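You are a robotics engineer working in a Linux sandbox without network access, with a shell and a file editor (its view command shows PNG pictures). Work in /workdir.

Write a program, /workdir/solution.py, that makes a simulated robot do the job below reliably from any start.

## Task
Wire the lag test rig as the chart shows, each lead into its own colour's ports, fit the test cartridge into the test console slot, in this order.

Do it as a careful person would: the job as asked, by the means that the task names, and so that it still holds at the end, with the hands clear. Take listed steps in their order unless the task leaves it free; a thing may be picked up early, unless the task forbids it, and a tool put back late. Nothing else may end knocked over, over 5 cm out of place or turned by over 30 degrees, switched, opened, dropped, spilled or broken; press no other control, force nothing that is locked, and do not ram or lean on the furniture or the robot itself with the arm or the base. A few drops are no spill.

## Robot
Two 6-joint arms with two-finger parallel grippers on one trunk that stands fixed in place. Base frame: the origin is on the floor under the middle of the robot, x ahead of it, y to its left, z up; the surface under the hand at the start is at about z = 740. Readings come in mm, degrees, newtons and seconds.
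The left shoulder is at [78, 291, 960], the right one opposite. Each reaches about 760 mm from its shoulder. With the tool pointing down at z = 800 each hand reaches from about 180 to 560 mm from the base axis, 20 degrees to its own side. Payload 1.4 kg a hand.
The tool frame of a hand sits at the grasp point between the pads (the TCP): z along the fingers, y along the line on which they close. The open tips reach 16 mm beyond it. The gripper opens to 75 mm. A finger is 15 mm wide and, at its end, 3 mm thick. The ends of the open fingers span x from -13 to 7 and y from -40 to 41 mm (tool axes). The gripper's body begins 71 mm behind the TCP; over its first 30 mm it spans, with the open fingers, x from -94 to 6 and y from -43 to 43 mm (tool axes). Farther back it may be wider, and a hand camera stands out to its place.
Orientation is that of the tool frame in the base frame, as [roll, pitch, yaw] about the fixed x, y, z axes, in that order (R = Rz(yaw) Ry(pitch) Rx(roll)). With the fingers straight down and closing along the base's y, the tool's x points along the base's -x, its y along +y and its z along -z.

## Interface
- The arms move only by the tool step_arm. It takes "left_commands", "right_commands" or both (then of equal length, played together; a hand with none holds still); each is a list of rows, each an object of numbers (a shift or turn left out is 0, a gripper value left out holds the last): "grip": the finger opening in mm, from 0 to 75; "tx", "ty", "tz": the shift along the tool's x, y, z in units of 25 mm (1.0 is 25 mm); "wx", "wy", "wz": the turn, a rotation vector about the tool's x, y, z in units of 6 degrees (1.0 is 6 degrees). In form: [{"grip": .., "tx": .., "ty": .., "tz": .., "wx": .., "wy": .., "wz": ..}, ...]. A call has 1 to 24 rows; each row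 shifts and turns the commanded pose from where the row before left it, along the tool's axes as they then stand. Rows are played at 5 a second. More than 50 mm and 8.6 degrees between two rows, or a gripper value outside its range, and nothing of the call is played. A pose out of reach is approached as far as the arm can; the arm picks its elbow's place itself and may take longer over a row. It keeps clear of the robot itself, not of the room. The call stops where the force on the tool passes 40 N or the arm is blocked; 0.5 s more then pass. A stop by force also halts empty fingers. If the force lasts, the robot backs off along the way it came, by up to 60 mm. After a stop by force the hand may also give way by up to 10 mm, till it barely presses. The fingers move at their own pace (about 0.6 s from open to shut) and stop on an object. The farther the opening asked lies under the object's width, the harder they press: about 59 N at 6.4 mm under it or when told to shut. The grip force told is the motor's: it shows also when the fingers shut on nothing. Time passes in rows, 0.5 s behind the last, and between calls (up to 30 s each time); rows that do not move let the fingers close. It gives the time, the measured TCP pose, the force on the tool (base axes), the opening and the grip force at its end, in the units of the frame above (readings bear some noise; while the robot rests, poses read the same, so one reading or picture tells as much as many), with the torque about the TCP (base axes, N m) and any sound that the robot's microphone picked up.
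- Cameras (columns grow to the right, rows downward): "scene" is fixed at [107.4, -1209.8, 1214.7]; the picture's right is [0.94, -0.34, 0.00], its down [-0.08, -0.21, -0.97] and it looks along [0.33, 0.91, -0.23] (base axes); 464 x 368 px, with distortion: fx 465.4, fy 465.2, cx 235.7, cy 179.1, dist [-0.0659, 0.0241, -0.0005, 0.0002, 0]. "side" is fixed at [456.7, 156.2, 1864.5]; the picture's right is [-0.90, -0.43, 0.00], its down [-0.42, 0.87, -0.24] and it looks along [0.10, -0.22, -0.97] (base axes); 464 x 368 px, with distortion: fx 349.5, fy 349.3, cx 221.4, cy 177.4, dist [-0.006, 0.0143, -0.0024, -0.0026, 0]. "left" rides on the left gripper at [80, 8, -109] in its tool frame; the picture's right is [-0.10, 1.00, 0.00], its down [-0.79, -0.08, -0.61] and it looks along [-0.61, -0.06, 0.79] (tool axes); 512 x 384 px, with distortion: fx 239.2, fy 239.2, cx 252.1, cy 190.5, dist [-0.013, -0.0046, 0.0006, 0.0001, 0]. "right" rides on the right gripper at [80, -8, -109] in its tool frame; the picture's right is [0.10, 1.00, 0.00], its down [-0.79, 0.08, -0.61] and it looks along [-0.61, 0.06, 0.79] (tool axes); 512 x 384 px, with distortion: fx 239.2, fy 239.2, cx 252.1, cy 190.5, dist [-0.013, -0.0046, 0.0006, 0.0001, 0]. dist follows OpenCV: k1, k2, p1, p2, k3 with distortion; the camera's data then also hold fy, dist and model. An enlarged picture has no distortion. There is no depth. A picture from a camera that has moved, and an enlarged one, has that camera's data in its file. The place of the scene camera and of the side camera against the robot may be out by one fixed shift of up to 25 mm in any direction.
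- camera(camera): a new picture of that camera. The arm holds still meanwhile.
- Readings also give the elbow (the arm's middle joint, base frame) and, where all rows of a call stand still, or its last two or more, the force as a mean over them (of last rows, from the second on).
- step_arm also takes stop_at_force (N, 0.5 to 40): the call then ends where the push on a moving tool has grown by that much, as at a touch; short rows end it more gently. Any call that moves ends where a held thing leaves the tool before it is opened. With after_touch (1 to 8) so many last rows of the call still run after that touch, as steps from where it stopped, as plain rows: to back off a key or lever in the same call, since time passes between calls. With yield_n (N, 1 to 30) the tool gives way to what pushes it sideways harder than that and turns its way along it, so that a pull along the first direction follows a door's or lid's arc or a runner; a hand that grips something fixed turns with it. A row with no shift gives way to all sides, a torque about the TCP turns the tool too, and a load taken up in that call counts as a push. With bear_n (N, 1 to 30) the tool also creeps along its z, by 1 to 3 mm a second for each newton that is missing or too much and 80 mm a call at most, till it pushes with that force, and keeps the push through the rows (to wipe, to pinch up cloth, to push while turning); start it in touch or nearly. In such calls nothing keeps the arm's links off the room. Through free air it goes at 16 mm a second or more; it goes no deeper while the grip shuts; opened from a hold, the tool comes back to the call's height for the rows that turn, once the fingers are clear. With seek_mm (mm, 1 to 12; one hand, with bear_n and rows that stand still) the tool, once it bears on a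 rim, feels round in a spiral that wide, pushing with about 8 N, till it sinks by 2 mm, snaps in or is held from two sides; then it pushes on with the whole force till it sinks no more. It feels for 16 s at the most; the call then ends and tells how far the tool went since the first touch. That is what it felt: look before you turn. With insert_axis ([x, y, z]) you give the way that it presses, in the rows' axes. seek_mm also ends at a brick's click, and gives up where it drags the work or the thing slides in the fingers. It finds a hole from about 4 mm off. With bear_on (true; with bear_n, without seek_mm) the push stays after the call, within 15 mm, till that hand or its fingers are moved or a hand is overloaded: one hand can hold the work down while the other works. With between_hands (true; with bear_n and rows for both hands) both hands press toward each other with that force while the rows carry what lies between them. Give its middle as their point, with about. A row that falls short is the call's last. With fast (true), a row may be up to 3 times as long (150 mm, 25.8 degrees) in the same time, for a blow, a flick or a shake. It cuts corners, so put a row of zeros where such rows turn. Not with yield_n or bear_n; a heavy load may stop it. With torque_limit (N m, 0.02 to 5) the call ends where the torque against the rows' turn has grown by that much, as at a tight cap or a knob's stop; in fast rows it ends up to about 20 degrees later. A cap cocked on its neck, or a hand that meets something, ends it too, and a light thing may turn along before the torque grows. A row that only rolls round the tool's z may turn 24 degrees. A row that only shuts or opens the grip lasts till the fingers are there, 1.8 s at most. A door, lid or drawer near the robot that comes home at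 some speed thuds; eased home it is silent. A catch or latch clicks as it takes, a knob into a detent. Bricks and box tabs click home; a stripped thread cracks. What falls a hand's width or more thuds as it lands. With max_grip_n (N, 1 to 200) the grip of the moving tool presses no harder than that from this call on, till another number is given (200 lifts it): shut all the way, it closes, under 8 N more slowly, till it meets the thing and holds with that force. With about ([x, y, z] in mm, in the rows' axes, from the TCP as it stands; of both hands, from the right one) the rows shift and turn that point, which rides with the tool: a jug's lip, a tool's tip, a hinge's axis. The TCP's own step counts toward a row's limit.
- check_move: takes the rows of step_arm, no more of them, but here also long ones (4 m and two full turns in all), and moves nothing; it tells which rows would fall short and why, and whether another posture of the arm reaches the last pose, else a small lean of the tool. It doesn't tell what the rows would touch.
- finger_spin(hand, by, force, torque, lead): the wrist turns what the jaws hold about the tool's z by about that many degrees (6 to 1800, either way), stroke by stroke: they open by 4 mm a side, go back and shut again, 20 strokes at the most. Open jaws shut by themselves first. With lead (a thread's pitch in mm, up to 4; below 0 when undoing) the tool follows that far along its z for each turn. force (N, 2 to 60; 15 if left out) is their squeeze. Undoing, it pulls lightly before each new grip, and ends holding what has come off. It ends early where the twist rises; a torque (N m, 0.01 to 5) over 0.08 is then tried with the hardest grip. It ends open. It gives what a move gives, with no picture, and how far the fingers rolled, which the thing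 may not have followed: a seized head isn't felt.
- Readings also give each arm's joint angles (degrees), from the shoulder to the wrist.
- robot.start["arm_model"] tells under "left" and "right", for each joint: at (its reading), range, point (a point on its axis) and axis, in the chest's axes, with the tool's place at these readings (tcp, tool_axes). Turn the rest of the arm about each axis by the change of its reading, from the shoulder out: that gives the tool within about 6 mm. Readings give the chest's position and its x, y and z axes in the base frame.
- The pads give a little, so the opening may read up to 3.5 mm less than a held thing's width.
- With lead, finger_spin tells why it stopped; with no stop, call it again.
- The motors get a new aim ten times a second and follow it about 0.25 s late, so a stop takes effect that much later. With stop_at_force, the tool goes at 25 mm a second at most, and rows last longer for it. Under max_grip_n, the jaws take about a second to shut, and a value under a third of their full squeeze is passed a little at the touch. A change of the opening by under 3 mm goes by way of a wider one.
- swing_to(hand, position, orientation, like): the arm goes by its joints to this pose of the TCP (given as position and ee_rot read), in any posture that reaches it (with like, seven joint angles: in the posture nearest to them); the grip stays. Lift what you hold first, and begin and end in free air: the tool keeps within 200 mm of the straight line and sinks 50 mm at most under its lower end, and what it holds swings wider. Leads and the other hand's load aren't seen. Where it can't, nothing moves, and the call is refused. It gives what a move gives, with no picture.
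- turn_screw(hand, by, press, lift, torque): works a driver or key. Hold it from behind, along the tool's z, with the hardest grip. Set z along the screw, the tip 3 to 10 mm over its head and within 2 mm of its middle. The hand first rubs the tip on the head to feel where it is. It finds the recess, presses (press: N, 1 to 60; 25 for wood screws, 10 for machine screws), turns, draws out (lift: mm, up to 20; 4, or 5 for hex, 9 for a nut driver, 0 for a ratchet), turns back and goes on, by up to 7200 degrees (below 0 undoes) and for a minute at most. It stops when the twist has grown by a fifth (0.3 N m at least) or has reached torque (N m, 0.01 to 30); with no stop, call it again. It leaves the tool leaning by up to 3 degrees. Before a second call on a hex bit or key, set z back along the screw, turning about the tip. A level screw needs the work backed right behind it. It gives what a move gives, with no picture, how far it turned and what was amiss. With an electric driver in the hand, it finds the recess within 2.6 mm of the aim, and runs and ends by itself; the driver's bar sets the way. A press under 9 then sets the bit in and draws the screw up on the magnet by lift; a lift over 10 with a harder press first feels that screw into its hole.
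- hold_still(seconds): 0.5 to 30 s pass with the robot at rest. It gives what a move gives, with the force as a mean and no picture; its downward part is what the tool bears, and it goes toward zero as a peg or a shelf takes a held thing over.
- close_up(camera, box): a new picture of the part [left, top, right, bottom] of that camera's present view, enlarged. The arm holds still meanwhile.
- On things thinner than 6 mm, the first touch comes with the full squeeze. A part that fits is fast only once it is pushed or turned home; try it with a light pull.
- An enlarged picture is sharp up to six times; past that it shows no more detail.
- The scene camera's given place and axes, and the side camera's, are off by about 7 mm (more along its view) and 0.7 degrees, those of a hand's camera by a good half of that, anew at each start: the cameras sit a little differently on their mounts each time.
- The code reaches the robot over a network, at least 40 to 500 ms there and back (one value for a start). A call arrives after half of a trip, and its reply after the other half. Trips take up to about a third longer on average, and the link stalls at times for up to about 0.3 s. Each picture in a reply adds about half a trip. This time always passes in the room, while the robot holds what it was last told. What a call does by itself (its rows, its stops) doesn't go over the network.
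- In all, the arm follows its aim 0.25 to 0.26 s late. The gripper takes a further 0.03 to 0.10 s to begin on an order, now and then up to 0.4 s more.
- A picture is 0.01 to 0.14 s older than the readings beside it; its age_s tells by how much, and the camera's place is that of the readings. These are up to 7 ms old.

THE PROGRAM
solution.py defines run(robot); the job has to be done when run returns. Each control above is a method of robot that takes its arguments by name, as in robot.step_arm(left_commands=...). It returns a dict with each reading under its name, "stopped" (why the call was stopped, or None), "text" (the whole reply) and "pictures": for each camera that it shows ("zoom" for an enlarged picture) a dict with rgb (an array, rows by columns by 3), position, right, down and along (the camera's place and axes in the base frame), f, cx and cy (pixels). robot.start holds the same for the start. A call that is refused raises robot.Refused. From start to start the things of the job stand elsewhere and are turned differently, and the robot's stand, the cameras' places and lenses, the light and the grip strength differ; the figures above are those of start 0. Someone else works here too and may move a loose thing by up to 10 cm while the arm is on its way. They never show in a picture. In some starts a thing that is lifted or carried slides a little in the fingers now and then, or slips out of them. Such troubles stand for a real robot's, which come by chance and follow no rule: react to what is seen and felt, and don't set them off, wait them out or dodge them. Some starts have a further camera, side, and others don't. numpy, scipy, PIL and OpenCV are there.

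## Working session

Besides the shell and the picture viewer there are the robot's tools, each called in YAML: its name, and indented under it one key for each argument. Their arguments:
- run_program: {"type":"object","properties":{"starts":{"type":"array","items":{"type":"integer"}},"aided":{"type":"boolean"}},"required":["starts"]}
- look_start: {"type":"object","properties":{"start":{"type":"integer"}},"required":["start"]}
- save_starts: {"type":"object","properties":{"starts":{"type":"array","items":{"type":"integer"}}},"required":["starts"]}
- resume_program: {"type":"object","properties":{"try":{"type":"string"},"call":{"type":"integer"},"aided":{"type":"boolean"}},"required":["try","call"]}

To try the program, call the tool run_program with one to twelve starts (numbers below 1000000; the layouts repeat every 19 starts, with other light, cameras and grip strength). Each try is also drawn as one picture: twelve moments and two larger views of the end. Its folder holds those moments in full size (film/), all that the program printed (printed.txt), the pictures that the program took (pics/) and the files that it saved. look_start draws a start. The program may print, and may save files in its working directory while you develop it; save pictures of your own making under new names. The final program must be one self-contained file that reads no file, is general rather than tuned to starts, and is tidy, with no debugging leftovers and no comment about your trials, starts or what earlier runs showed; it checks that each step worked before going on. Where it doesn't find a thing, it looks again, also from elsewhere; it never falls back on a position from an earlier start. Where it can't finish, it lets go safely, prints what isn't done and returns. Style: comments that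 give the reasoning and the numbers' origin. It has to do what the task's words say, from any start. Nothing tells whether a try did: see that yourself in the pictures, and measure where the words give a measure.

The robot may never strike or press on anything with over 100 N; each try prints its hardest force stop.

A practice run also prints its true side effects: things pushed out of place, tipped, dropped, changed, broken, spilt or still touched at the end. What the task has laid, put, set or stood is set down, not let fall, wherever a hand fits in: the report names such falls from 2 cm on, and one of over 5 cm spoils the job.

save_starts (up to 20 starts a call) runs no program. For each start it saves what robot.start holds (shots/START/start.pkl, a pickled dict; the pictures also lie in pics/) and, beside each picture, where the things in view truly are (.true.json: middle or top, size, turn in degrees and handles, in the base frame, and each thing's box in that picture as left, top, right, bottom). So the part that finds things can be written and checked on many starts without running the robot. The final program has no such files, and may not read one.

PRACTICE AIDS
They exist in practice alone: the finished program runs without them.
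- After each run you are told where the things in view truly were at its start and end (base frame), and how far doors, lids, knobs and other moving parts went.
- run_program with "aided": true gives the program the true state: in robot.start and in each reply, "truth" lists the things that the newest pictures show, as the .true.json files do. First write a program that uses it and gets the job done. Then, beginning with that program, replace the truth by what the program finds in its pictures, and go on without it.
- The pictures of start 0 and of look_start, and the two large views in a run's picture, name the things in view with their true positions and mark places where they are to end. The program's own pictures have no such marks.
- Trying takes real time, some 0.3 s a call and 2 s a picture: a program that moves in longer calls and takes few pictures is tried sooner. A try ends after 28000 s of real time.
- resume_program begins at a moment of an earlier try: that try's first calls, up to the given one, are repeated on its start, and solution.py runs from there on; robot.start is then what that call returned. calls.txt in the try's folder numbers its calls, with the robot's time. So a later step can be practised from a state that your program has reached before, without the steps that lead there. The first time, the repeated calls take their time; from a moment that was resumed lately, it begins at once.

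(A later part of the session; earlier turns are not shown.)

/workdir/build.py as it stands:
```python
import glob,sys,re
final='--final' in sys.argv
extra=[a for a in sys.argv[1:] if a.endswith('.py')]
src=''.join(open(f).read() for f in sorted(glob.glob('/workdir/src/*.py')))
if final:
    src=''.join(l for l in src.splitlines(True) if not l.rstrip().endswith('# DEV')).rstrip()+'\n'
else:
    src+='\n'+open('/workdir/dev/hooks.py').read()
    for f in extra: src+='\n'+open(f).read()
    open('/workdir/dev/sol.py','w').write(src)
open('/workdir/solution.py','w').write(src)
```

```bash
cd /workdir && cat src/n_wire.py
```

```text
# --------------------------------------------------------------------------------------- wiring
CARRY = 44.0                # height of a carried plug's axis: 4 mm over the wired ones, no higher
WIGGLE, NOD = np.array([0, 0, 0, 0, 2.5, 0]), np.array([0, 0.8, 0, 0, 0, 0])     # about friction's size
LIGHT_TOUCH = np.array([0, 0, 0, -2.2, 0, 0])   # the wrist's pitch alone then presses with 1 N
Grasp = collections.namedtuple("Grasp", "cost arm point target axes opening direct")


def ports_of(colour):
    return [index for index, port in enumerate(PORTS) if port[0] == colour]


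class View:
    """A picture of the bench with its pixels sorted by lead."""

    def __init__(self, picture, rig):
        self.picture = picture
        self.maps = colour_maps(rig.balanced(picture), picture.focal[0] / 250)
        casings = rig.world(box_corners((-1, -690, 0), (120, 50, 56)))
        self.clear = picture.clear(2) * (1 - picture.cover([casings], 0))

    def others(self, colour):
        return np.max([self.maps[other] for other in COLOURS if other != colour], 0) * self.clear

    def along(self, image, plug, backs, sides):
        """The image's values on a grid about a lying plug: rows from tip to tail, columns across."""
        points = plug[:3] + patch(backs, sides) @ rot(plug[3] * Z).T
        return self.picture.sample(self.picture.project(points.reshape(len(backs), len(sides), 3)), image)


class Wiring:
    def __init__(self, place):
        self.place, self.rig = place, place.rig
        self.loose = {colour: [] for colour in COLOURS}     # where the loose plugs were last seen
        self.covers = collections.Counter()                 # (upper, lower): a loose lead on another

    # ---- finding
    def plugs_in(self, view, colour):
        """The loose plugs of that colour in a view, surest first."""
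        picture, found = view.picture, []
        middle = self.rig.local(picture.eye)[1]
        region = self.rig.world(grid(middle * Y + PLUG_RADIUS * Z, X, np.arange(-340, -5, 1.5),
                                     Y, np.arange(-260, 260, 1.5)))
        for score, rough in find_plugs(picture, view.maps, colour, region):
            fit = Fit([(picture, picture.clear(1))], lying, plug_outline, rough, [4, 4, 1.5, 6, 3], 3)
            seen_at = picture.project(fit.values[:3])
            homes = [self.rig.port(i) - (HOLD_AT - PIN_LENGTH) * self.rig.axes[:, 0]
                     for i in self.place.wired & set(ports_of(colour))]
            is_wired = any(norm(picture.project(home) - seen_at) < 9 * picture.scale(home) for home in homes)
            log("  plug", colour, self.rig.local(fit.values[:3]), fit.values[3], score, fit.share(), is_wired, lvl=2)  # DEV
            # Plugs score 1.6 and more; bends of a cable, shadows and the cartridge 1.3 at most.
            if score + fit.share() > 1.45 and not is_wired:
                found.append((score + fit.share(), fit.values))
        return [values for _, values in sorted(found, key=lambda item: -item[0])][:len(self.open_ports(colour))]

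    def open_ports(self, colour):
        return [index for index in ports_of(colour) if index not in self.place.wired]

    def take_stock(self, arm):
        """Note the plugs in that arm's half of the bench, and the leads that lie on or by them."""
        for y in (110, -90):
            point = self.rig.world([-125, self.place.middle(arm) + arm.sign * y, 0])
            self.place.face(arm, point, 320)
            view = View(self.place.zoom(arm, point, 2), self.rig)
            for colour in COLOURS:
                for plug in self.plugs_in(view, colour):
                    if all(norm(plug[:2] - known[:2]) > 10 for known in self.loose[colour]):
                        self.loose[colour].append(plug)
                        for other in set(COLOURS) - {colour}:
                            near = view.along(view.maps[other], plug, range(0, 42, 2), range(-14, 15))
                            self.covers[other, colour] += 10 * near.mean()

    def order(self):
        """The order of leads in which the fewest plugs have to be picked from under a cable."""
        def hinders(first, later):
            """What it costs to wire `first` before `later`. A wired lead is a U, 185 mm deep."""
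            left, right = (-PORTS[index][1] for index in ports_of(first))
            turn = np.linspace(0, np.pi, 90)
            loop = np.c_[-30 - 155 * np.sin(turn) ** 0.7, (left + right) / 2 + (left - right) / 2 * np.cos(turn)]
            places = [self.rig.local(plug[:3])[:2] for plug in self.loose[later]]
            return self.covers[later, first] + sum(
                (1 + ramp(at[0], -110, -50)) / (1 + (norm(loop - at).min() / 20) ** 3) for at in places)

        cost = {pair: hinders(*pair) for pair in itertools.permutations(COLOURS, 2)}
        return min(itertools.permutations(COLOURS),
                   key=lambda order: sum(map(cost.get, itertools.combinations(order, 2))))

    def locate(self, colour):
        """Look for the lead's loose plugs: where they were, at its ports, then ever farther off."""
        before_ports = self.rig.world([-110, -np.mean([PORTS[i][1] for i in ports_of(colour)]), PLUG_RADIUS])
        points = [np.mean(self.loose[colour], 0)[:3]] if self.loose[colour] else []
        points += [before_ports + [x, y, 0] for x, y in [(20, 0), (20, 90), (20, -90), (-120, 0), (-60, 200), (-60, -200)]]
        for point in points:
            arm = self.place.nearer(point)
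            self.place.face(arm, point, 270)
            view = View(self.place.zoom(arm, point, 2), self.rig)
            plugs = self.plugs_in(view, colour)
            if plugs:
                self.loose[colour] = plugs
                return view
        raise Failed(f"no loose {colour} plug is to be seen")

    # ---- choosing
    def home_pose(self, index, hold, depth=PIN_LENGTH):
        tip, axes = in_hand(hold)
        return putting(tip, self.rig.port(index) + depth * self.rig.axes[:, 0], self.rig.axes @ axes.T)

    def serves(self, arm, index, hold=np.zeros(5)):
        """Whether the arm reaches the port with 25 mm to spare, which it needs for pressing."""
        return arm.reaches(*self.home_pose(index, hold, PIN_LENGTH + 25))

    def best_grasp(self, view, colour, plug, index):
        """The grasp that keeps best clear of other leads. Only a direct one allows plugging in;
        the others, at the tail or the cable or with the hand turned, serve to lay the plug anew."""
        body = view.picture.cover(plug_pieces(*lying(None, plug)), 1.5 * view.picture.scale(plug[:3]))
        backs, sides = np.arange(10, 80), np.arange(-24, 25)
        clutter = np.maximum(view.along(view.others(colour) * (1 - body), plug, backs, sides),
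                             view.along(view.maps[colour] * (1 - body), plug, backs, sides) * (abs(sides) > 7))
        options = []
        for arm, back, (opening, shift) in itertools.product(
                self.rig.arms, (31, 34, 29, 25, 38, 46, 58, 68),
                [(20, 0), (17, 0), (20, 2), (20, -2), (26, 5), (26, -5), (28, 0)]):
            beside = clutter[abs(backs - back - 1) <= 6].max(0)
            outward = abs(sides - shift) - opening / 2
            cost = (0.25 * beside @ ramp(abs(outward - 1.5), 3.5, 1) + 0.12 * beside[outward < 0].sum()
                    + 0.01 * abs(back - HOLD_AT) + 0.03 * abs(opening - 20) + 0.04 * abs(shift)
                    + 0.1 * (arm is not self.place.nearer(self.rig.port(index))))
            options += [(cost + extra, arm, back, opening, shift, pitch, turn) for pitch, turn, extra in
                        [(PITCH, 0, 0), (10, 0, 0.1), (40, 0, 0.2), (PITCH, 180, 0.3), (5, 180, 0.3)]]
        able = {arm: self.serves(arm, index) for arm in self.rig.arms}
        grasps = []
        for cost, arm, back, opening, shift, pitch, turn in options:
            direct = able[arm] and (pitch, turn) == (PITCH, 0) and 29 <= back <= 34
            target = plug[:3] + rot(plug[3] * Z) @ [HOLD_AT - back, shift, self.rig.bench + PLUG_RADIUS - plug[2]]
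            grasps.append(Grasp(cost + 0.9 * (not direct), arm, pads(pitch), target,
                                hand_axes(pitch, plug[3] + turn), opening, direct))
        best, reached = None, {}
        for grasp in sorted(grasps, key=lambda grasp: grasp.cost):
            if best and best.cost <= grasp.cost:
                break
            pose = putting(grasp.point, grasp.target, grasp.axes)
            key = (grasp.arm, grasp.axes.tobytes())
            if key not in reached:
                reached[key] = grasp.arm.reaches(pose[0] + 6 * X - 3 * Z, pose[1])
            if reached[key]:
                grasp = grasp._replace(cost=grasp.cost + 0.6 * max(0, 3 - self.place.room(*pose, grasp.opening)))
                best = grasp if not best or grasp.cost < best.cost else best
        return best

    def choose(self, view, colour):
        """Which plug goes next, into which port, and by which grasp."""
        plugs, ports = self.loose[colour], self.open_ports(colour)
        if len(plugs) == 2:
            # The left one of the pair goes left, so that the lead is not twisted.
            left = rot(90 * Z) @ (level(plugs[0][3]) + level(plugs[1][3]) + 0.5 * X)
            plugs = sorted(plugs, key=lambda plug: -plug[:3] @ left)
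        else:
            ports = sorted(ports, key=lambda index: norm(self.rig.port(index) - plugs[0][:3]))
        choices = []
        for plug, index, other, side in zip(plugs, ports, plugs[::-1], (1, -1)):
            grasp = self.best_grasp(view, colour, plug, index)
            # The other plug should not end up under this one, nor be dragged far.
            way = self.rig.port(index) - plug[:3]
            crowding = ramp(side * (self.rig.port(index) - other[:3])[1], 60, -20) + norm(way) / 400
            if grasp:
                choices.append((grasp.cost + 1.5 * crowding, plug, index, grasp))
        if not choices:
            raise Failed(f"neither hand gets at the {colour} plug")
        return min(choices, key=lambda choice: choice[0])[1:]

    # ---- picking up and laying down
    def pick(self, view, colour, plug, grasp):
        arm, point, target, axes = grasp.arm, grasp.point, grasp.target, grasp.axes
        self.place.travel(arm, putting(point, target + 20 * Z, axes), grip=grasp.opening, rest=3)
        # A last look from close by: is it still there, and how far to the side?
        picture = self.place.zoom(arm, plug[:3], 4)
        fit = Fit([(picture, picture.clear(1))], lying, plug_outline, plug, [3, 3, 2, 5, 4], 4)
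        shift = (fit.values[:3] - plug[:3]) @ rot(plug[3] * Z)
        log("hover", shift, fit.values[3] - plug[3], fit.share())  # DEV
        if fit.share() < 0.4 or norm(shift) > 8:
            raise Failed(f"the {colour} plug no longer shows where it lay")
        target = target + shift[1] * level(plug[3] + 90)
        arm.settle(point, target + 18 * Z, axes, 1.2, np.diag([0.5, 1, 0.15]) @ rot(-plug[3] * Z), 4)
        arm.move(putting(point, target - Z, axes), step=5, rest=3)
        log("down", (arm.where(point) - target) @ rot(plug[3] * Z))  # DEV
        arm.grip(0)
        log("closed", arm.gap)  # DEV
        if arm.gap < 0.8:
            raise Failed(f"the fingers shut beside the {colour} plug")
        # Draw it out backward from under any cable that crosses ahead of the fingers.
        backs = np.arange(-2, 30)
        crossed = view.along(view.others(colour), plug, backs, (-10, -8, 8, 10)).mean(1) > 0.2
        return (backs[crossed].max() + 8) * level(plug[3] + 180) if crossed.any() else np.zeros(3)

    def measure_hold(self, picture, hold, reach=3.0):
        """How the plug lies in the fingers; if it isn't as expected, it may have slid or turned."""
        picture.gap = 2 * PLUG_RADIUS           # the pads give, so the opening reads too small
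        view = [(picture, picture.clear(0.4))]
        fit = Fit(view, held, plug_outline, hold, [4, 0.7, 3, 2, 8], reach)
        if fit.share() < 0.72:
            fit = max([fit] + [Fit(view, held, plug_outline, [x, 0, z, 0, rise], [4, 0.7, 3, 2, 8], 3)
                               for x in (-6, 0, 6) for z in (-3, 2) for rise in (-12, 0, 12)], key=Fit.share)
        log("hold", fit.values, fit.share(), fit.share(PIN))  # DEV
        return fit.values if fit.share() > 0.55 else None

    def pin_picture(self, arm):
        return self.place.zoom(arm, arm.where(PADS + LEVEL_IN_HAND @ [14, 0, 0]), 6)

    def let_go(self, arm):
        arm.grip(22)
        p, r = arm.pose()
        arm.move((p + [-8, 0, 30], r), (p + [-20, 0, 70], r), step=20, rest=1)

    def lay_anew(self, view, colour, plug, index, grasp):
        """Put the held plug on a free spot, pointing at the rig, where it can be taken directly."""
        arm, rig = grasp.arm, self.rig
        taken = (1 - np.maximum(view.maps["bench"], view.maps[colour])) * view.clear
        free = ndimage.uniform_filter(view.clear - taken, 3)
        spots = []
        for x, y, yaw in itertools.product(range(-96, 50, 8), range(-120, 121, 6), (0, -20, 20, -40, 40)):
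            spot = np.r_[plug[:2] + [x, y], rig.bench + PLUG_RADIUS, yaw]
            cost = 8 * (1 - view.along(free, spot, range(-4, 52, 4), range(-18, 19, 3)).mean())
            cost += sum(2 * ramp(norm(spot[:2] - other[:2]), 40, 20) for other in self.loose[colour] if other is not plug)
            cost += (np.hypot(x, y) + norm(spot[:3] - rig.port(index)) + 2 * abs(yaw)) / 300
            if rig.local(spot[:3])[0] < -70:
                spots.append((cost, list(spot)))
        helpers = [helper for helper in rig.arms if self.serves(helper, index)]
        best = (np.inf, plug, putting(grasp.point, grasp.target, grasp.axes))
        for cost, spot in sorted(spots)[:400:2]:
            if cost >= best[0]:
                break
            spot = np.array(spot)
            turn = rot((spot[3] - plug[3]) * Z)
            pose = putting(grasp.point, spot[:3] + turn @ (grasp.target - plug[:3]) * [1, 1, 0], turn @ grasp.axes)
            later = putting(PADS, spot[:3] + 8 * X, hand_axes(PITCH, spot[3]))
            if self.place.room(*pose, 22) > 3 and arm.reaches(*pose):
                cost += 2 * (self.place.room(*later, 20) < 6) + 3 * (not any(h.reaches(*later) for h in helpers))
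                best = min(best, (cost, spot, pose), key=lambda option: option[0])
        _, spot, (p, r) = best
        log("lay anew", rig.local(spot[:3]), spot[3], best[0])  # DEV
        arm.move((np.r_[p[:2], arm.pose()[0][2]], r), (p + Z, r), step=12)
        plug[:4] = spot[:4]
        self.let_go(arm)

    # ---- plugging in
    def depth(self, arm, index, hold):
        return (arm.where(in_hand(hold)[0]) - self.rig.port(index)) @ self.rig.axes[:, 0]

    def aim(self, arm, index, hold):
        """From one picture: the hold, the tip's place from the hole's middle, and, supposing that
        the pin's round end rests on the front, how far off the hole it does."""
        picture, inward = self.pin_picture(arm), self.rig.axes[:, 0]
        seen = self.measure_hold(picture, hold, 1.5)
        if seen is None:
            raise Failed("the plug does not show between the fingers")
        # Against the port's rings the pin's end is uncertain, so only a real slide is taken over.
        hold = seen if norm(in_hand(seen)[0] - in_hand(hold)[0]) > 1.2 else hold
        tip, axes = held(picture, hold)
        hole = self.rig.fit_ring(picture, index, picture.clear(0.3, plug_pieces(tip, axes)), 3.5)
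        log("  noring" if hole is None else "  ring ok", lvl=2)  # DEV
        hole = self.rig.port(index) if hole is None else hole
        ray = tip - 1.6 * axes[:, 0] - picture.eye
        resting = picture.eye + ray * ((hole - picture.eye) @ inward - 1.6) / (ray @ inward)
        return hold, tip - hole, resting + 1.6 * inward - hole

    def touch(self, arm, index, hold):
        """Line the pin up and swing it onto the hole by the wrist's pitch alone; returns the hold.

        With all other joints stuck in their friction, this swing is exact and meets the front softly.
        """
        tip, inward = in_hand(hold)[0], self.rig.axes[:, 0]
        axes = self.home_pose(index, hold)[1]
        lever = -arm.jacobian(arm.q, tip)[:3, 3]
        swing = unit(lever)
        start = -0.1 * inward - 7 * swing - 0.3 * Z
        arm.move(putting(tip, self.rig.port(index) + start, axes), step=7, rest=3)
        hold, offset, _ = self.aim(arm, index, hold)
        tip = in_hand(hold)[0]
        hole = arm.where(tip) - offset
        arm.settle(tip, hole + start, arm.pose()[1], 0.8, np.eye(3) - 0.85 * np.outer(swing, swing), 5)
        angle = ((hole - arm.where(tip)) @ swing + 1) / norm(lever)
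        step = LIGHT_TOUCH - angle * np.eye(6)[3]
        arm.play([arm.q + share * step for share in (0.5, 0.75, 1)], rest=1)
        return hold

    def push_home(self, arm, index, hold, forces):
        """Press harder and harder, shaking the joints out of their friction, till the port snaps."""
        tip, inward = in_hand(hold)[0], self.rig.axes[:, 0]
        for force in forces:
            command = arm.pressing(tip, force * inward, 3, 1)
            arm.ease_to(command, [command + NOD, command - np.roll(NOD, 1), command])
            depth = self.depth(arm, index, hold)
            log("push", force, (arm.where(tip) - self.rig.port(index)) @ self.rig.axes, arm.heard)  # DEV
            if "snap" in arm.heard or depth < 2.5:
                break
        return "snap" in arm.heard

    def plug_in(self, arm, index, hold):
        inward = self.rig.axes[:, 0]
        p, r = arm.pose()
        before, axes = self.home_pose(index, hold, -25)
        over = before + (CARRY - PORT_HEIGHT) * Z
        clear_of_fronts = p - max(0, self.rig.local(p)[0] + 60) * inward
        arm.move((clear_of_fronts, r), (over, axes), step=20, rest=1)
        arm.heard = ""
        for _ in range(3):
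            hold = self.touch(arm, index, hold)
            for _ in range(4):
                # The hole's chamfer takes the pin from 2 mm off; a sideways wiggle widens that.
                command = arm.pressing(in_hand(hold)[0], 4.5 * inward)
                arm.ease_to(command, [command + side * WIGGLE + nod * NOD for side in (1, -1) for nod in (0, 1)]
                            + [command])
                log("feel", (arm.where(in_hand(hold)[0]) - self.rig.port(index)) @ self.rig.axes)  # DEV
                if self.depth(arm, index, hold) > 1 and self.push_home(arm, index, hold, (8, 11, 13, 15, 17)):
                    arm.ease_to(arm.q)
                    return self.let_go(arm)
                arm.ease_to(arm.q + LIGHT_TOUCH)
                hold, offset, miss = self.aim(arm, index, hold)
                log("MISS", offset @ self.rig.axes, miss @ self.rig.axes)  # DEV
                if offset @ inward > 4:
                    raise Failed("the plug is in its port but does not snap")
                if norm(miss) > 6:
                    break
                # Slide the pin along the front, by elbow and wrist, till it drops into the hole.
                step = np.zeros(6)
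                step[2:5] = np.linalg.lstsq(arm.jacobian(arm.q, in_hand(hold)[0])[:3, 2:5], -miss, rcond=0.05)[0]
                step *= abs(step) > [9, 9, 0.2, 0, 0.1, 9]
                command = arm.q + LIGHT_TOUCH + np.sign(step) * [0, 0, 1.1, 0, 1.4, 0]
                arm.play([command + step / 2, command + step], rest=1)
            arm.ease_to(arm.q - LIGHT_TOUCH)
            arm.move(self.home_pose(index, hold, -22), step=10)
        raise Failed("the pin does not find its hole")

    def next_plug(self, colour):
        """Take one loose plug of that lead and plug it in, or lay it where that can be done."""
        view = self.locate(colour)
        plug, index, grasp = self.choose(view, colour)
        arm = grasp.arm
        log("PLUG", colour, index, arm.side, self.rig.local(plug[:3]), plug[3], "cost", grasp.cost, grasp.direct, grasp.opening, (grasp.target - plug[:3]) @ rot(plug[3] * Z))  # DEV
        retreat = self.pick(view, colour, plug, grasp)
        p, r = arm.pose()
        lift = (CARRY - PLUG_RADIUS if grasp.direct else 8) * Z
        if not grasp.direct:                    # its front may lie under a wired plug: draw it out low
            retreat = retreat - max(0, self.rig.local(plug[:3] + retreat)[0] + 75) * X
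        arm.move((p + 3 * Z, r), (p + retreat + 4 * Z, r), (p + retreat + lift, r), step=14)
        hold = self.measure_hold(self.pin_picture(arm), np.zeros(5)) if grasp.direct else None
        if hold is None or not self.serves(arm, index, hold) or self.place.room(*self.home_pose(index, hold), 12) < 0.5:
            return self.lay_anew(view, colour, plug, index, grasp)
        self.plug_in(arm, index, hold)
        self.place.wired.add(index)
        # The stiff cable takes the other plug part of the way along.
        self.loose[colour] = [other + 0.4 * np.r_[(self.rig.port(index) - plug[:3])[:2], 0, 0, 0]
                              for other in self.loose[colour] if other is not plug]

    def recover(self):
        """After a mishap: set down what is held, unless it sticks in a port, and draw the hand up."""
        arm = self.place.working
        arm.ease_to(arm.q)
        p, r = arm.pose()
        at = self.rig.local(arm.where(PADS))
        if 0.8 < arm.gap < 15 and at[0] < 4 - HOLD_AT:
            p = p - max(0, at[0] + 80) * X
            arm.move((p, r), (p + (PLUG_RADIUS + 2 - at[2]) * Z, r), step=10)
        if at[2] < 80:
            self.let_go(arm)
        if not arm.in_step:
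            arm.get_in_step()

    def wire(self, colour):
        for _ in range(8):
            if not self.open_ports(colour):
                return
            ckpt(self, colour)  # DEV
            try:
                self.next_plug(colour)
            except Failed as trouble:
                print(f"{colour} lead: {trouble}")
                log("FAILED", colour, trouble)  # DEV
                self.recover()
```

```bash
cd /workdir && cat src/c_picture.py src/d_rig.py src/e_edges.py
```

```text
# ------------------------------------------------------------------------------------- pictures
def camera_axes(data):
    return orthonormal(np.array([data["right"], data["down"], data["along"]], float).T)


class Picture:
    """A hand camera's picture, with the arm's state when it was taken."""

    def __init__(self, data, arm):
        self.arm, self.gap = arm, arm.gap
        self.rgb = np.asarray(data["rgb"], np.float32)
        self.size = np.array(self.rgb.shape[1::-1])
        self.focal = np.array([data["f"], data.get("fy", data["f"])])
        self.centre = np.array([data["cx"], data["cy"]])
        self.dist = data.get("dist", np.zeros(5))
        # The camera's place is told more finely than the joint angles, so these are taken from it.
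        axes = camera_axes(data) @ arm.mount_axes.T
        q = arm.inverse(data["position"] - axes @ arm.mount, axes, arm.q)
        self.q = arm.q = arm.q if q is None else q
        self.torque = arm.motor_torque(self.q)
        self.wobble = np.zeros(6)               # joint errors of this picture alone
        self.place()

    def place(self):
        """Work out where hand and camera truly were, from the present calibration."""
        arm = self.arm
        self.true_q = self.q + arm.misreading(self.torque) + self.wobble
        tcp, self.tool, self.joint_axes, joint_points = arm.forward(self.true_q)
        self.tcp, self.joint_points = tcp + arm.base_shift, joint_points + arm.base_shift
        self.eye = self.tcp + self.tool @ (arm.mount + arm.errors[6:9])
        self.axes = self.tool @ rot(arm.errors[9:12]) @ arm.mount_axes

    def from_tool(self, points):
        return self.tcp + np.asarray(points, float) @ self.tool.T

    def to_tool(self, points):
        return (points - self.tcp) @ self.tool

    def project(self, points):
        local = (points - self.eye) @ self.axes
        x, y = np.moveaxis(local[..., :2] / np.maximum(local[..., 2:], 1.0), -1, 0)
        k1, k2, p1, p2, _ = self.dist
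        r2 = np.minimum(x * x + y * y, 2.5)     # past the picture's corner the lens model folds back
        near = r2 < 2.5
        radial = 1 + k1 * r2 + k2 * r2 * r2
        u = x * radial + near * (2 * p1 * x * y + p2 * (r2 + 2 * x * x))
        v = y * radial + near * (2 * p2 * x * y + p1 * (r2 + 2 * y * y))
        return np.stack([u, v], -1) * self.focal + self.centre

    def scale(self, point):
        """Pixels per mm at that point."""
        return self.focal[0] / max((point - self.eye) @ self.axes[:, 2], 1.0)

    def sample(self, pixels, image=None):
        """Values at a two-dimensional array of pixel places; zero outside the picture."""
        pixels = np.clip(pixels, -9, 9999).astype(np.float32)
        return cv2.remap(self.rgb if image is None else image, pixels, None, cv2.INTER_LINEAR)

    def cover(self, pieces, margin):
        """Mask of what convex pieces (corner points) hide, grown by margin pixels."""
        mask = np.zeros(self.rgb.shape[:2], np.uint8)
        for corners in pieces:
            hull = cv2.convexHull(np.clip(self.project(corners), -9999, 9999).round().astype(np.int32))
            cv2.fillConvexPoly(mask, hull, 1)
            cv2.polylines(mask, [hull], True, 1, 2 * int(margin) + 1)
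        return mask

    def clear(self, margin=1.0, also=()):
        """1 where the room is seen, 0 on the own gripper (grown by margin mm) and on `also`."""
        body = box_corners((-94, -48, -95), (6, 48, -62))
        pieces = [self.from_tool(piece) for piece in finger_pieces(self.gap) + [body]]
        mask = 1 - self.cover(pieces + list(also), margin * self.scale(self.tcp))
        mask[[0, -1]] = mask[:, [0, -1]] = 0
        return mask.astype(np.float32)


def hsv(rgb):
    return np.moveaxis(cv2.cvtColor(rgb.astype(np.float32), cv2.COLOR_RGB2HSV), -1, 0)


def hue_strength(rgb, wanted):
    """Saturation where a balanced pixel has that hue. Yellow is near the bench's, so it is narrow."""
    hue, saturation, value = hsv(rgb)
    width = 8 if wanted == HUES["yellow"] else 15
    return ramp(abs(wrap(hue - wanted)), 2 * width, width) * saturation * ramp(value, 0, 0.15)


def colour_maps(rgb, scale):
    """From 0 to 1, how much each pixel of a balanced picture looks like each lead, or the bench."""
    rgb = cv2.GaussianBlur(rgb.astype(np.float32), (0, 0), 0.6)
    ratio = rgb / BENCH_RGB
    light = ratio.mean(-1) + 0.01
    cool = (ratio[..., 2] - ratio[..., 0]) / light      # 0 on the beige bench, 0.2 on white or grey
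    plain = ramp(np.ptp(ratio, axis=-1) / light, 0.14, 0.08)
    # The light varies twofold across the bench, so brightness is judged against the bench nearby.
    nearby = [ndimage.uniform_filter(image, int(70 * scale)) + 1e-3 for image in (plain * light, plain)]
    light, saturation = light * nearby[1] / nearby[0], hsv(rgb)[1]
    maps = {colour: ramp(hue_strength(rgb, hue) - 0.12 * (colour == "yellow"), 0.18, 0.38)
            for colour, hue in HUES.items()}
    maps["white"] = ramp(cool, 0.05, 0.11) * ramp(saturation, 0.22, 0.14) * ramp(light, 0.95, 1.2)
    maps["black"] = ramp(saturation, 0.4, 0.25) * ramp(light - np.clip(cool, 0, 0.2), 0.4, 0.28)
    maps["bench"] = plain * ramp(light, 0.35, 0.5)
    return maps


def peaks(score, floor, spacing):
    """Index tuples of the local maxima above floor, best first."""
    found = np.argwhere((score > floor) & (score == ndimage.maximum_filter(score, spacing)))
    return sorted(map(tuple, found), key=lambda index: -score[index])


# ---------------------------------------------------------------- the rig, and calibration on it
class Rig:
    """Where the rig stands and how both arms misread: one least-squares fit to all sightings."""

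    # Spread of the unknowns before any picture. The rig: x, y, bench height, heading. An arm: as
    # Arm.errors, from the robot's description (2 to 6 degrees in all; camera 4 mm, 0.4 degrees).
    RIG_SPREAD = [100, 300, 4, 10]
    ARM_SPREAD = [0.5, 0.5, 0.5, 2, 2, 2] + [3] * 3 + [0.4] * 3 + [4, 6, 3]
    WOBBLE = np.array([0.04, 0.03, 0.03, 0.05, 0.07, 0.07])     # what the arm's model leaves over

    def __init__(self, arms):
        self.arms = arms
        self.guess = np.array([550.0, 340, 737, 0])   # at the edge of reach, on the bench, facing us
        self.pose = self.guess.copy()
        self.sightings = []
        self.bench_rgb = {}

    @property
    def axes(self):
        return rot(self.pose[3] * Z)

    @property
    def bench(self):
        return self.pose[2]

    def world(self, points):
        return self.pose[:3] + np.asarray(points, float) @ self.axes.T

    def local(self, points):
        return (points - self.pose[:3]) @ self.axes

    def port(self, index):
        return self.world([0, -PORTS[index][1], PORT_HEIGHT])

    def balanced(self, picture):
        """The picture with its camera's colour cast and brightness taken out."""
        return picture.rgb / self.bench_rgb[picture.arm] * BENCH_RGB

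    def learn_bench_colour(self, picture):
        points = grid(picture.eye * [1, 1, 0] + self.bench * Z, X, np.arange(0, 250, 3.0),
                      Y, np.arange(-120, 120, 3.0))
        pixels = picture.project(points)
        seen = (picture.sample(pixels, picture.clear(6)) > 0.99) & (self.local(points)[..., 0] < -50)
        self.bench_rgb[picture.arm] = np.median(picture.sample(pixels)[seen], 0)

    def linearise(self, picture, points, pixels, on_tool):
        """Pixel misses of one sighting, and their slopes by the unknowns and by the wobble."""
        arm = picture.arm
        picture.wobble = np.zeros(6)
        picture.place()
        at = picture.from_tool(points) if on_tool else self.world(points)
        seen = picture.project(at)
        by_point = np.stack([picture.project(at + 0.01 * axis) - seen for axis in (X, Y, Z)], -1) * 100

        def turning(axes, centres):
            return np.radians(np.cross(axes, at[:, None] - centres)).transpose(0, 2, 1)

        slopes = np.zeros((len(at), 2, 4 + 15 * len(self.arms)))
        by_joint, by_base = np.zeros((len(at), 2, 6)), -by_point * (not on_tool)
        if not on_tool:
            by_joint = -by_point @ turning(picture.joint_axes, picture.joint_points)
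            slopes[..., :4] = np.dstack([by_point, by_point @ turning(Z[None], self.pose[:3])])
        first = 4 + 15 * self.arms.index(arm)
        slopes[..., first:first + 15] = np.dstack(
            [by_joint - by_base @ arm.start_levers, -by_point @ picture.tool,
             -by_point @ turning(picture.tool.T, picture.eye), by_base])
        return (pixels - seen).ravel(), slopes.reshape(2 * len(at), -1), by_joint.reshape(-1, 6)

    def add(self, picture, points, pixels, noise, on_tool=False):
        """Take in points (rig frame, or tool frame) seen at pixels, and fit everything anew."""
        self.sightings.append((picture, np.array(points, float), np.array(pixels), noise, on_tool,
                               np.ones(2 * len(points))))
        spread = np.array(self.RIG_SPREAD + self.ARM_SPREAD * len(self.arms)) + 1e-4
        for round_ in range(8):
            now = np.concatenate([self.pose - self.guess] + [arm.errors for arm in self.arms])
            normal, pull, parts = np.diag(spread ** -2), -now / spread ** 2, []
            for shot, where, seen, sigma, fixed, trust in self.sightings:
                miss, slopes, by_joint = self.linearise(shot, where, seen, fixed)
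                weight = np.linalg.inv(np.diag(sigma ** 2 / trust)
                                       + by_joint * self.WOBBLE ** 2 @ by_joint.T)
                normal += slopes.T @ weight @ slopes
                pull += slopes.T @ weight @ miss
                parts.append((miss, slopes, by_joint, weight))
            step = np.linalg.solve(normal, pull)
            self.pose = self.pose + step[:4]
            for arm, change in zip(self.arms, step[4:].reshape(-1, 15)):
                arm.errors = arm.errors + change
            change = 0
            for (shot, _, _, sigma, _, trust), (miss, slopes, by_joint, weight) in zip(self.sightings, parts):
                miss = miss - slopes @ step
                shot.wobble = self.WOBBLE ** 2 * (by_joint.T @ weight @ miss)
                shot.place()
                if round_:                      # a ring that was mistaken loses its say
                    new = 1 / (1 + ((miss - by_joint @ shot.wobble) / (3 * sigma)) ** 2)
                    change, trust[:] = max(change, abs(new - trust).max()), new
                shot.left_over = miss - by_joint @ shot.wobble  # DEV
            if round_ and abs(step).max() < 0.05 and change < 0.1:
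                break
        self.cov = np.linalg.inv(normal)  # DEV

    def match_rings(self, picture, depth):
        """Pixels of coloured rings by port index, found without knowing where the rig stands.

        The picture is redrawn on a plane that far behind the supposed fronts. However wrong the
        pose, the row of rings then maps to the ports' spacing by a projective map of a line,
        which any three of them fix.
        """
        _, across, up = self.axes.T
        foot = self.world([depth, self.local(picture.eye)[1], 0])
        points = grid(foot, up, np.arange(-40.0, 100), -across, np.arange(-420.0, 420))
        pixels = picture.project(points)
        front = picture.sample(pixels, self.balanced(picture) * picture.clear(4)[..., None])
        radius = np.hypot(*np.mgrid[-15:16, -15:16])
        ring, around = (radius > 4.5) & (radius < 8.3), (radius > 11) & (radius < 15) | (radius < 2)
        kernel = (ring / ring.sum() - 2 * around / around.sum()).astype(np.float32)
        spots = []
        for colour, hue in HUES.items():
            score = cv2.filter2D(hue_strength(front, hue), -1, kernel)
            spots += [(colour, spot) for spot in peaks(score, 0.2, 21)[:4]]
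        pairs = [(index, spot) for colour, spot in spots
                 for index, port in enumerate(PORTS) if port[0] == colour]
        if len(pairs) < 8:
            return {}
        along = np.array([PORTS[index][1] for index, _ in pairs], float)
        row, column = np.array([spot for _, spot in pairs], float).T
        best, best_score = [], 0
        for three in map(list, itertools.combinations(np.argsort(along), 3)):
            ratio = np.diff(column[three]) / np.maximum(np.diff(along[three]), 1e-6)
            if ratio.min() < 0.6 or ratio.max() > 1.6:
                continue
            s, u = along[three], column[three]
            a, b, c = np.linalg.solve(np.c_[s, np.ones(3), -s * u], u)
            line = np.polyfit(u, row[three], 1)
            miss = np.hypot((a * along + b) / (c * along + 1) - column, np.polyval(line, column) - row)
            score = np.maximum(1 - (miss / 4) ** 2, 0).sum()
            if score > best_score and abs(line[0]) < 0.25 and abs(c) < 1e-3:
                best, best_score = np.flatnonzero(miss < 4), score
        return {pairs[k][0]: pixels[pairs[k][1]] for k in best} if len(best) >= 5 else {}

    def fit_ring(self, picture, index, clear, reach):
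        """Where on the front a port's middle shows, looked for within reach mm, or None.

        The middle is the point about which six rings of one colour each explain the patch best.
        """
        _, across, up = self.axes.T
        centre = self.port(index)
        scale = picture.scale(centre)
        pitch, blur = max(0.2, 0.5 / scale), max(0.12, 0.75 / scale)
        steps = np.arange(-10.5 - reach, 10.5 + reach, pitch)
        pixels = picture.project(grid(centre, across, steps, up, steps))
        seen = picture.sample(pixels, clear) > 0.99
        colours = picture.sample(pixels)[seen]
        places = np.stack(np.meshgrid(steps, steps, indexing="ij"), -1)[seen]
        enough = 0.22 * np.pi * (10.5 / pitch) ** 2

        def explain(middle, softness, stride=1, trust=None):
            offset = places[::stride] - middle
            radius = norm(offset)
            inside = radius < 10.5
            if inside.sum() * stride < enough:
                return None
            offset, radius, values = offset[inside], radius[inside], colours[::stride][inside]
            edge = np.tanh((radius[:, None] - RING_EDGES) / (1.25 * softness))
            basis = np.c_[edge, np.ones(len(edge))]
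            weighted = basis.T * (1 if trust is None else trust[inside])
            levels = np.linalg.solve(weighted @ basis + np.diag([0.3] * 5 + [0]), weighted @ values)
            rest = values - basis @ levels
            slope = (1 - edge ** 2) / (1.25 * softness) @ levels[:5]
            return rest.var(0).sum() / (values.var(0).sum() + 1), inside, rest, slope, unit(offset)

        shifts = np.arange(-reach, reach + 0.1, 0.75)
        tried = [(explain(np.array(m), max(blur, 0.4), 3), m) for m in itertools.product(shifts, shifts)]
        tried = [(fit[0], m) for fit, m in tried if fit is not None]
        if not tried:
            return None
        middle, trust = np.array(min(tried)[1]), np.ones(len(places))
        for softness in [max(blur, 0.4)] * 3 + [blur] * 5:
            fit = explain(middle, softness, trust=trust)
            if fit is None:
                return None
            unexplained, inside, rest, slope, outward = fit
            trust[inside] = 1 / (1 + (norm(rest) / (4 * np.median(norm(rest)))) ** 2)
            normal = outward.T * (trust[inside] * (slope ** 2).sum(1)) @ outward + np.eye(2)
            middle = middle - np.linalg.solve(normal, outward.T @ (trust[inside] * (slope * rest).sum(1)))
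        log("  ring", index, middle, round(unexplained, 2), lvl=2)  # DEV
        if unexplained > 0.35 or abs(middle).max() > reach + 0.75:
            return None
        return centre + middle[0] * across + middle[1] * up

    def sight(self, picture, hidden=(), search=False):
        """Improve the calibration with the rings in a picture; returns the ports that were seen."""
        if search:
            depths = (0, -25, 25) if self.sightings else (0, -30, 30, -60, 60, -90, -120)
            rough = max((self.match_rings(picture, depth) for depth in depths), key=len)
            log("  rough", list(rough))  # DEV
            if rough:
                self.add(picture, [self.local(self.port(i)) for i in rough], list(rough.values()), 1.5)
                self.sightings.pop()
            elif not any(shot.arm is picture.arm for shot, *_ in self.sightings):
                return []
        clear = picture.clear(5 if search else 0.3, hidden)
        found = {}
        for index in range(len(PORTS)):
            sight_line = self.port(index) - picture.eye
            pixel = picture.project(self.port(index))
            facing = unit(sight_line) @ self.axes[:, 0]
            if facing > 0.45 and norm(sight_line) < 480 and np.all(abs(pixel / picture.size - 0.5) < 0.5):
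                found[index] = self.fit_ring(picture, index, clear, 3.0)
        found = {index: picture.project(at) for index, at in found.items() if at is not None}
        if found:
            noise = 0.25 + 0.06 * picture.scale(self.port(min(found)))
            self.add(picture, [self.local(self.port(i)) for i in found], list(found.values()), noise)
        return list(found)


# ------------------------------------------------------------------- fitting shapes to outlines
def outline(picture, pieces, spacing=4.0):
    """Points along the outline of convex pieces (corner points), every few pixels.

    Returns the points, the outline's outward normals in the picture, and the piece of each.
    """
    pixels = [picture.project(piece).astype(np.float32) for piece in pieces]
    hulls = [cv2.convexHull(flat, returnPoints=False).ravel() for flat in pixels]
    points, normals, owners = [], [], []
    for k, (piece, flat, hull) in enumerate(zip(pieces, pixels, hulls)):
        loop = np.r_[hull, hull[0]]
        run = np.r_[0, np.cumsum(norm(np.diff(flat[loop], axis=0)))]
        at = np.arange(0, run[-1], spacing)

        def along(values, places):
            return np.stack([np.interp(places % run[-1], run, v) for v in values[loop].T], -1)

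        normal = unit(along(flat, at + 1) - along(flat, at - 1))[:, ::-1] * [1, -1]
        outside = along(flat, at) + 1.5 * normal
        free = np.ones(len(at), bool)
        for other in set(range(len(pieces))) - {k}:
            corners = pixels[other][hulls[other]]
            outward = (np.roll(corners, -1, 0) - corners)[:, ::-1] * [1, -1]
            free &= (outside @ outward.T > (corners * outward).sum(1)).any(1)
        points.append(along(piece, at)[free])
        normals.append(normal[free])
        owners.append(np.full(free.sum(), k))
    return np.vstack(points), np.vstack(normals), np.concatenate(owners)


def edge_offsets(picture, pixels, normals, reach, clear):
    """Along each normal: offset of the likeliest edge within reach, its contrast, and if seen."""
    steps = np.arange(-np.ceil(reach) - 2, np.ceil(reach) + 2.1, 0.5)
    across = normals[:, ::-1] * [1, -1]
    lines = pixels[:, None] + steps[:, None] * normals[:, None]
    # Square roots, so that an edge between two dark things counts too.
    profile = np.sqrt(sum(picture.sample(lines + k * across[:, None]) for k in (-1.3, 0, 1.3)) / 3)
    change = norm(profile[:, 4:] - profile[:, :-4])
    steps = steps[2:-2]
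    crest = (change[:, 1:-1] >= change[:, :-2]) & (change[:, 1:-1] >= change[:, 2:])
    best = 1 + (crest * np.tanh(change[:, 1:-1] / 3) * np.exp(-(steps[1:-1] / reach) ** 2)).argmax(1)
    before, top, after = (change[np.arange(len(best)), best + k] for k in (-1, 0, 1))
    fine = np.clip((after - before) / np.maximum(2 * top - before - after, 1e-3), -1, 1) / 4
    seen = picture.sample(pixels[:, None] + [[-2], [2]] * normals[:, None], clear).min(1) > 0.99
    return steps[best] + fine, top, seen


class Fit:
    """A shape's parameters moved till its edges lie on those of one or more pictures.

    place(picture, values) gives the shape's (origin, axes); edges(picture, origin, axes) gives
    points, normals and part numbers; views are (picture, mask) pairs; spread says how well the
    start values are known, and reach (mm) how far off the edges may be at first.
    """

    def __init__(self, views, place, edges, start, spread, reach):
        values, spread = np.array(start, float), np.array(spread, float)
        for narrowing in (1, 0.7, 0.5, 0.3, 0.15, 0, 0):
            rows = []
            for picture, clear in views:
                origin, axes = place(picture, values)
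                points, normals, parts = edges(picture, origin, axes)
                pixels, own = picture.project(points), (points - origin) @ axes
                width = max(2.0, narrowing * reach * picture.scale(origin))
                offset, contrast, seen = edge_offsets(picture, pixels, normals, width, clear)
                slopes = []
                for change in 0.01 * np.eye(len(values)):
                    origin, axes = place(picture, values + change)
                    slopes.append(100 * ((picture.project(origin + own @ axes.T) - pixels) * normals).sum(1))
                rows.append(np.c_[offset, contrast, np.full(len(seen), width), parts,
                                  np.transpose(slopes)][seen])
                drawn = (pixels + offset[:, None] * normals)[seen]  # DEV
            rows = np.vstack(rows)
            (offset, contrast, width, parts), slopes = rows[:, :4].T, rows[:, 4:]
            step = np.zeros(len(values))
            for softness in (1, 0.6, 0.4, 0.3, 0.3):
                weight = np.tanh(contrast) ** 2 / (1 + ((offset - slopes @ step) / (softness * width)) ** 2) ** 2
                weight = weight / width         # neighbouring points err alike: each counts less
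                normal = slopes.T * weight @ slopes + np.diag(spread ** -2)
                step = np.linalg.solve(normal, slopes.T @ (weight * offset) + (start - values) / spread ** 2)
            values = values + step
        self.values, self.parts = values, parts
        self.doubt = np.sqrt(np.diag(np.linalg.inv(normal)))
        self.good = (abs(offset - slopes @ step) < 1.3) & (contrast > 0.45)
        dbg("fit", views, [p.project(edges(p, *place(p, values))[0]) for p, _ in views], drawn, self)  # DEV

    def share(self, *parts):
        """The share of those parts' outline in view (all, if none is named) that lies on an edge."""
        mine = np.isin(self.parts, parts or self.parts)
        return self.good[mine].sum() / max(mine.sum(), 6)
```

```bash
cd /workdir && cat src/f_plug.py src/g_cartridge.py dev/show.py dev/replay.py dev/util.py mont.py; python3 build.py; df -h . | tail -1; du -sh runs
```

```text
# ---------------------------------------------------------------------------------------- plugs
# A plug as (distance behind the pin's tip, radius): pin, gold collar, body, strain relief.
PIN, COLLAR, BODY, RELIEF = range(4)
PIN_LENGTH, PLUG_RADIUS = 14.0, 5.8
PLUG = [[(0, 0.3), (0.55, 1.05), (1.8, 1.63), (14, 1.63)],
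        [(14, 4.1), (17.7, 4.1)],
        [(17.7, 5.1), (18.8, 5.8), (37.4, 5.8), (41.5, 4.57)],
        [(41.5, 4.0), (51.4, 2.76)]]
CIRCLE = np.array([[0, np.cos(a), np.sin(a)] for a in np.radians(np.arange(0, 360, 10))])
PLUG_PIECES = [np.vstack([radius * CIRCLE - back * X for back, radius in part]) for part in PLUG]
# The fingers' front edges slope by 41 degrees. Raised by this pitch, and holding the body this far
# behind the pin's tip, they pass a casing's upper edge by 4 mm when the plug is home.
PITCH, HOLD_AT = 28.0, 31.0
FINGERTIP = np.array([5.2, 0, 14.7])
LEVEL_IN_HAND = hand_axes(PITCH).T              # a level plug's axes in the tool frame


def pads(pitch):
    """The middle of the pads' line on a plug's body, when the fingertips touch the bench."""
    return FINGERTIP + hand_axes(pitch).T @ [3.5, 0, PLUG_RADIUS]


PADS = pads(PITCH)


def plug_axes(yaw, rise=0.0):
    return rot(yaw * Z) @ rot(-rise * Y)


def plug_pieces(tip, axes):
    return [tip + piece @ axes.T for piece in PLUG_PIECES]


def plug_outline(picture, tip, axes):
    return outline(picture, plug_pieces(tip, axes), 3.0)


def lying(_, values):
    """Tip and axes of a plug from: the place where it is to be held (3), heading, rise."""
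    axes = plug_axes(*values[3:])
    return values[:3] + HOLD_AT * axes[:, 0], axes


def in_hand(values):
    """Tip and axes, in the tool frame, of a plug that lies that far off the intended hold."""
    tip, axes = lying(None, values)
    return PADS + LEVEL_IN_HAND @ tip, LEVEL_IN_HAND @ axes


def held(picture, values):
    tip, axes = in_hand(values)
    return picture.from_tool(tip), picture.tool @ axes


def patch(backs, sides):
    """Level points that far behind a plug's tip and to its sides, from where it is to be held."""
    return np.array([(HOLD_AT - back, side, 0) for back in backs for side in sides], float)


def find_plugs(picture, maps, colour, region):
    """Rough poses (as for lying) of plugs of that colour among a level grid of points, best first.

    A plug is a thick piece of its colour with bare flanks, the cable behind and gold ahead.
    """
    clear = picture.clear(2)
    own, gold = maps[colour] * clear, maps["yellow"] * clear
    thick = cv2.GaussianBlur(picture.sample(picture.project(region), own), (0, 0), 2)
    thick -= cv2.GaussianBlur(thick, (0, 0), 9)
    spots = region[thick > max(0.25, np.sort(thick, None)[-600])]
    if not len(spots):
        return []
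    yaws = np.arange(-180, 180, 7.5)
    turns = np.array([rot(yaw * Z) for yaw in yaws])

    def mean(image, backs, sides):
        points = spots[:, None, None] + patch(backs, sides) @ turns.transpose(0, 2, 1)
        values = picture.sample(picture.project(points.reshape(len(spots), -1, 3)), image)
        return values.reshape(points.shape[:3]).mean(2)

    flanks = [mean(own, (20, 28, 36, 44), [side]) for side in (-9, 9)]
    score = (0.7 * mean(own, (20, 25, 30, 35, 38), (-4.5, -3, 3, 4.5)) + 0.3 * mean(own, (43, 48, 54, 60), [0])
             - 0.3 * np.maximum(*flanks) - 0.7 * np.minimum(*flanks)
             - 0.3 * mean(own, (2, 7, 11), (-3, 0, 3)) + 0.1 * mean(gold, (14, 16), (-2, 0, 2)))
    found = []
    while score.max() > 0.55 and len(found) < 4:
        spot, turn = np.unravel_index(score.argmax(), score.shape)
        found.append((score.max(), np.r_[spots[spot], yaws[turn], 0]))
        offset = (spots - spots[spot]) @ turns[turn]
        score[(abs(offset[:, 0]) < 22) & (abs(offset[:, 1]) < 8)] = 0
    return found


# ------------------------------------------------------------------------ the cartridge and slot
# The cartridge's frame: origin in the middle of its foot, x along it, z up. Both faces bear a
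# label with a row of colour bars, whose hues are listed from left to right.
LENGTH, THICKNESS, HEIGHT = 85.5, 16.0, 66.5
BALL = unit(np.array([v for v in itertools.product((-1.0, 0, 1), repeat=3) if any(v)]))
HALF = np.array([LENGTH, THICKNESS, HEIGHT]) / 2
CASE = (box_corners(1.5 - HALF, HALF - 1.5)[:, None] + 1.5 * BALL).reshape(-1, 3) + HALF * Z
LABEL = [box_corners((-35.4, -8, 30.5), (35.4, -8.01, 60.9)), box_corners((-23.1, -8, 44.8), (32, -8.01, 58.1))]
BAR_HUES = (54, 180, 125, 305, 0, 232)
BARS = np.array([(-18.5 + 9.18 * k, -8, 51.5) for k in range(6)])
# The slot, in the rig's frame: a collar of four walls, the long ones cut lower but for their ends.
# It leaves the cartridge half a millimetre on each side.
SLOT_AT, SLOT_FLOOR, SLOT_RIM = np.array([54.0, -18, 53]), 3.0, 16.1
COLLAR_WALLS = [box_corners(*corners) * [end, side, 1] for end in (-1, 1) for side in (-1, 1)
                for corners in ([(0, 8.3, 0), (43.6, 12.3, 13.1)], [(35.2, 8.3, 0), (43.6, 12.3, SLOT_RIM)],
                                [(43.6, 0, 0), (47.6, 8.3, SLOT_RIM)])]


def standing(_, values):
    """Origin and axes from position (3) and heading."""
    return values[:3], rot(values[3] * Z)


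def cartridge_outline(picture, origin, axes):
    """The case's outline (part 0), and that of the label if it is turned to the camera (part 1)."""
    side = unit(picture.eye - origin) @ axes[:, 1]
    pieces = [CASE] + [piece * [-np.sign(side), -np.sign(side), 1] for piece in LABEL if abs(side) > 0.2]
    points, normals, _ = zip(*(outline(picture, [origin + piece @ axes.T]) for piece in pieces))
    parts = np.arange(sum(map(len, points))) >= len(points[0])
    return np.vstack(points), np.vstack(normals), parts


def slot_outline(picture, origin, axes):
    return outline(picture, [origin + wall @ axes.T for wall in COLLAR_WALLS])


def find_label(picture, rgb, bench):
    """Position and heading of a cartridge standing on the bench, told by its bars; or None."""
    bars = [ramp(hue_strength(rgb, hue), 0.2, 0.35) * picture.clear(2) for hue in BAR_HUES]
    region = grid(picture.eye * [1, 1, 0] + (bench + BARS[0, 2]) * Z, X, np.arange(-400.0, 400, 1.5),
                  Y, np.arange(-400.0, 400, 1.5))
    magenta = picture.sample(picture.project(region), bars[3])          # nothing else has this hue
    spots = region[magenta > max(0.4, np.sort(magenta, None)[-2000] - 1e-3)][:9000]
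    if not len(spots):
        return None
    yaws = np.arange(-180.0, 180, 3)
    turns = np.array([rot(yaw * Z) for yaw in yaws])
    score = sum(picture.sample(picture.project(spots[:, None] + turns @ (at + shift - BARS[3])), bar)
                for at, bar in zip(BARS, bars) for shift in box_corners((-3, 0, -4), (3, 0, 4))[[0, 1, 4, 5]]) / 24
    spot, turn = np.unravel_index(score.argmax(), score.shape)
    log("  label", score.max(), lvl=2)  # DEV
    return np.r_[spots[spot] - turns[turn] @ BARS[3], yaws[turn]] if score.max() > 0.55 else None


"""show.py RUN cols scale calls... : pictures of those calls (a-b ranges)"""
import sys,cv2,numpy as np
from lib0 import load
import pickle
d,cols,sc=sys.argv[1],int(sys.argv[2]),float(sys.argv[3]);want=set()
for a in sys.argv[4:]:
    a=list(map(int,a.split('-')));want|=set(range(a[0],a[-1]+1))
ims=[];f=open(f'/workdir/runs/{d}/log.pkl','rb')
for n in range(max(want)+1):
    try:e=pickle.load(f)
    except EOFError:break
    if n in want:
        for p in e[2].get('pictures',{}).values():
            im=cv2.resize((255*(np.asarray(p['rgb'])[...,::-1]/255)**.75).astype(np.uint8),(int(512*sc),int(384*sc)),interpolation=cv2.INTER_AREA)
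            cv2.putText(im,str(n),(3,14),0,.5,(0,255,255));ims.append(im)
ims+=[ims[0]*0]*(-len(ims)%cols)
cv2.imwrite('/workdir/tmp/a.png',np.vstack([np.hstack(ims[i:i+cols]) for i in range(0,len(ims),cols)]))
from util import *
class R: pass
def replay(d):
    """yield (call number, name, kwargs, Picture) with the commanded pose tracked."""
    L=load(f'/workdir/runs/{d}/log.pkl');r=R();r.start=L[0][2];j=Workplace(r);pics=[]
    for n,(name,k,rep,_) in enumerate(L):
        if name=='step_arm':
            for a in j.rig.arms:
                rows=k.get(a.side+'_commands')
                if rows:
                    p,A=a.command
                    for w in rows:
                        p=p+A@[25*w.get(x,0) for x in('tx','ty','tz')];A=A@rot([6*w.get(x,0) for x in('wx','wy','wz')])
                    a.command=(p,A);q0=np.array(rep[a.side+'_joint angles'])[JOINTS];q=a.inverse(p,A,q0)
                    if rep['stopped'] or q is None: q=q0;a.command=a.forward(q)[:2]
                    a.q_command=q;a.take(rep)
        elif name in('camera','close_up') and k['camera'] in('left','right'):
            a=getattr(j,k['camera']);p=Picture(list(rep['pictures'].values())[0],a);p.n=n;p.kind=name;pics.append(p)
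    j.L=L
    return j,pics
def calibrated(d):
    j,pics=replay(d);j.rig.pose,j.left.errors,j.right.errors=pickle.load(open(f'/workdir/tmp/cal_{d}.pkl','rb'))
    for p in pics:p.place()
    return j,pics
RUNS=['008_start%d'%k for k in(1,2,7,15,18)]+['007_start%d'%k for k in(8,11,16)]
import sys; sys.path.insert(0,'/workdir/dev')
from sol import *
from scipy.spatial import cKDTree
import sol,pickle,glob
from lib0 import load
from mont import mont
def draw(pic,*sets,scale=1.5,crop=None,gamma=0.8):
    im=(255*(pic.rgb/255)**gamma).astype(np.uint8)[...,::-1];o=np.zeros(2)
    if crop is not None:
        c,s=crop;o=np.clip(np.array(c)-s/2,0,np.maximum(pic.size-s,0)).astype(int);im=im[o[1]:o[1]+s,o[0]:o[0]+s]
    im=cv2.resize(im,None,fx=scale,fy=scale,interpolation=cv2.INTER_CUBIC)
    for pts,col in zip(sets,[(255,0,255),(0,255,0),(255,255,0),(0,0,255)]):
        for u in (np.array(pts).reshape(-1,2)-o+.5)*scale-.5:
            u=np.round(u).astype(int)
            if 0<=u[0]<im.shape[1] and 0<=u[1]<im.shape[0]: im[u[1],u[0]]=col;im[u[1],u[0]-1]=col
    return im
import sys,cv2,numpy as np
def mont(files,out,cols=3,scale=1.0,labels=True):
    ims=[cv2.imread(f) if isinstance(f,str) else f for f in files]
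    ims=[cv2.resize(i,None,fx=scale,fy=scale,interpolation=cv2.INTER_CUBIC if scale>1 else cv2.INTER_AREA) for i in ims]
    h=max(i.shape[0] for i in ims);w=max(i.shape[1] for i in ims)
    rows=(len(ims)+cols-1)//cols
    M=np.zeros((rows*h,cols*w,3),np.uint8)
    for k,i in enumerate(ims):
        if labels and isinstance(files[k],str): cv2.putText(i,'/'.join(files[k].split('/')[-3:])[-34:],(3,12),0,0.4,(0,255,255),1)
        M[k//cols*h:k//cols*h+i.shape[0],k%cols*w:k%cols*w+i.shape[1]]=i
    cv2.imwrite(out,M)
if __name__=='__main__':
    import os
    if os.path.exists(sys.argv[1]): os.remove(sys.argv[1])
    mont(sys.argv[4:],sys.argv[1],int(sys.argv[2]),float(sys.argv[3]))
/dev/vda        252G  2.5G   79G   4% /
925M	runs
```

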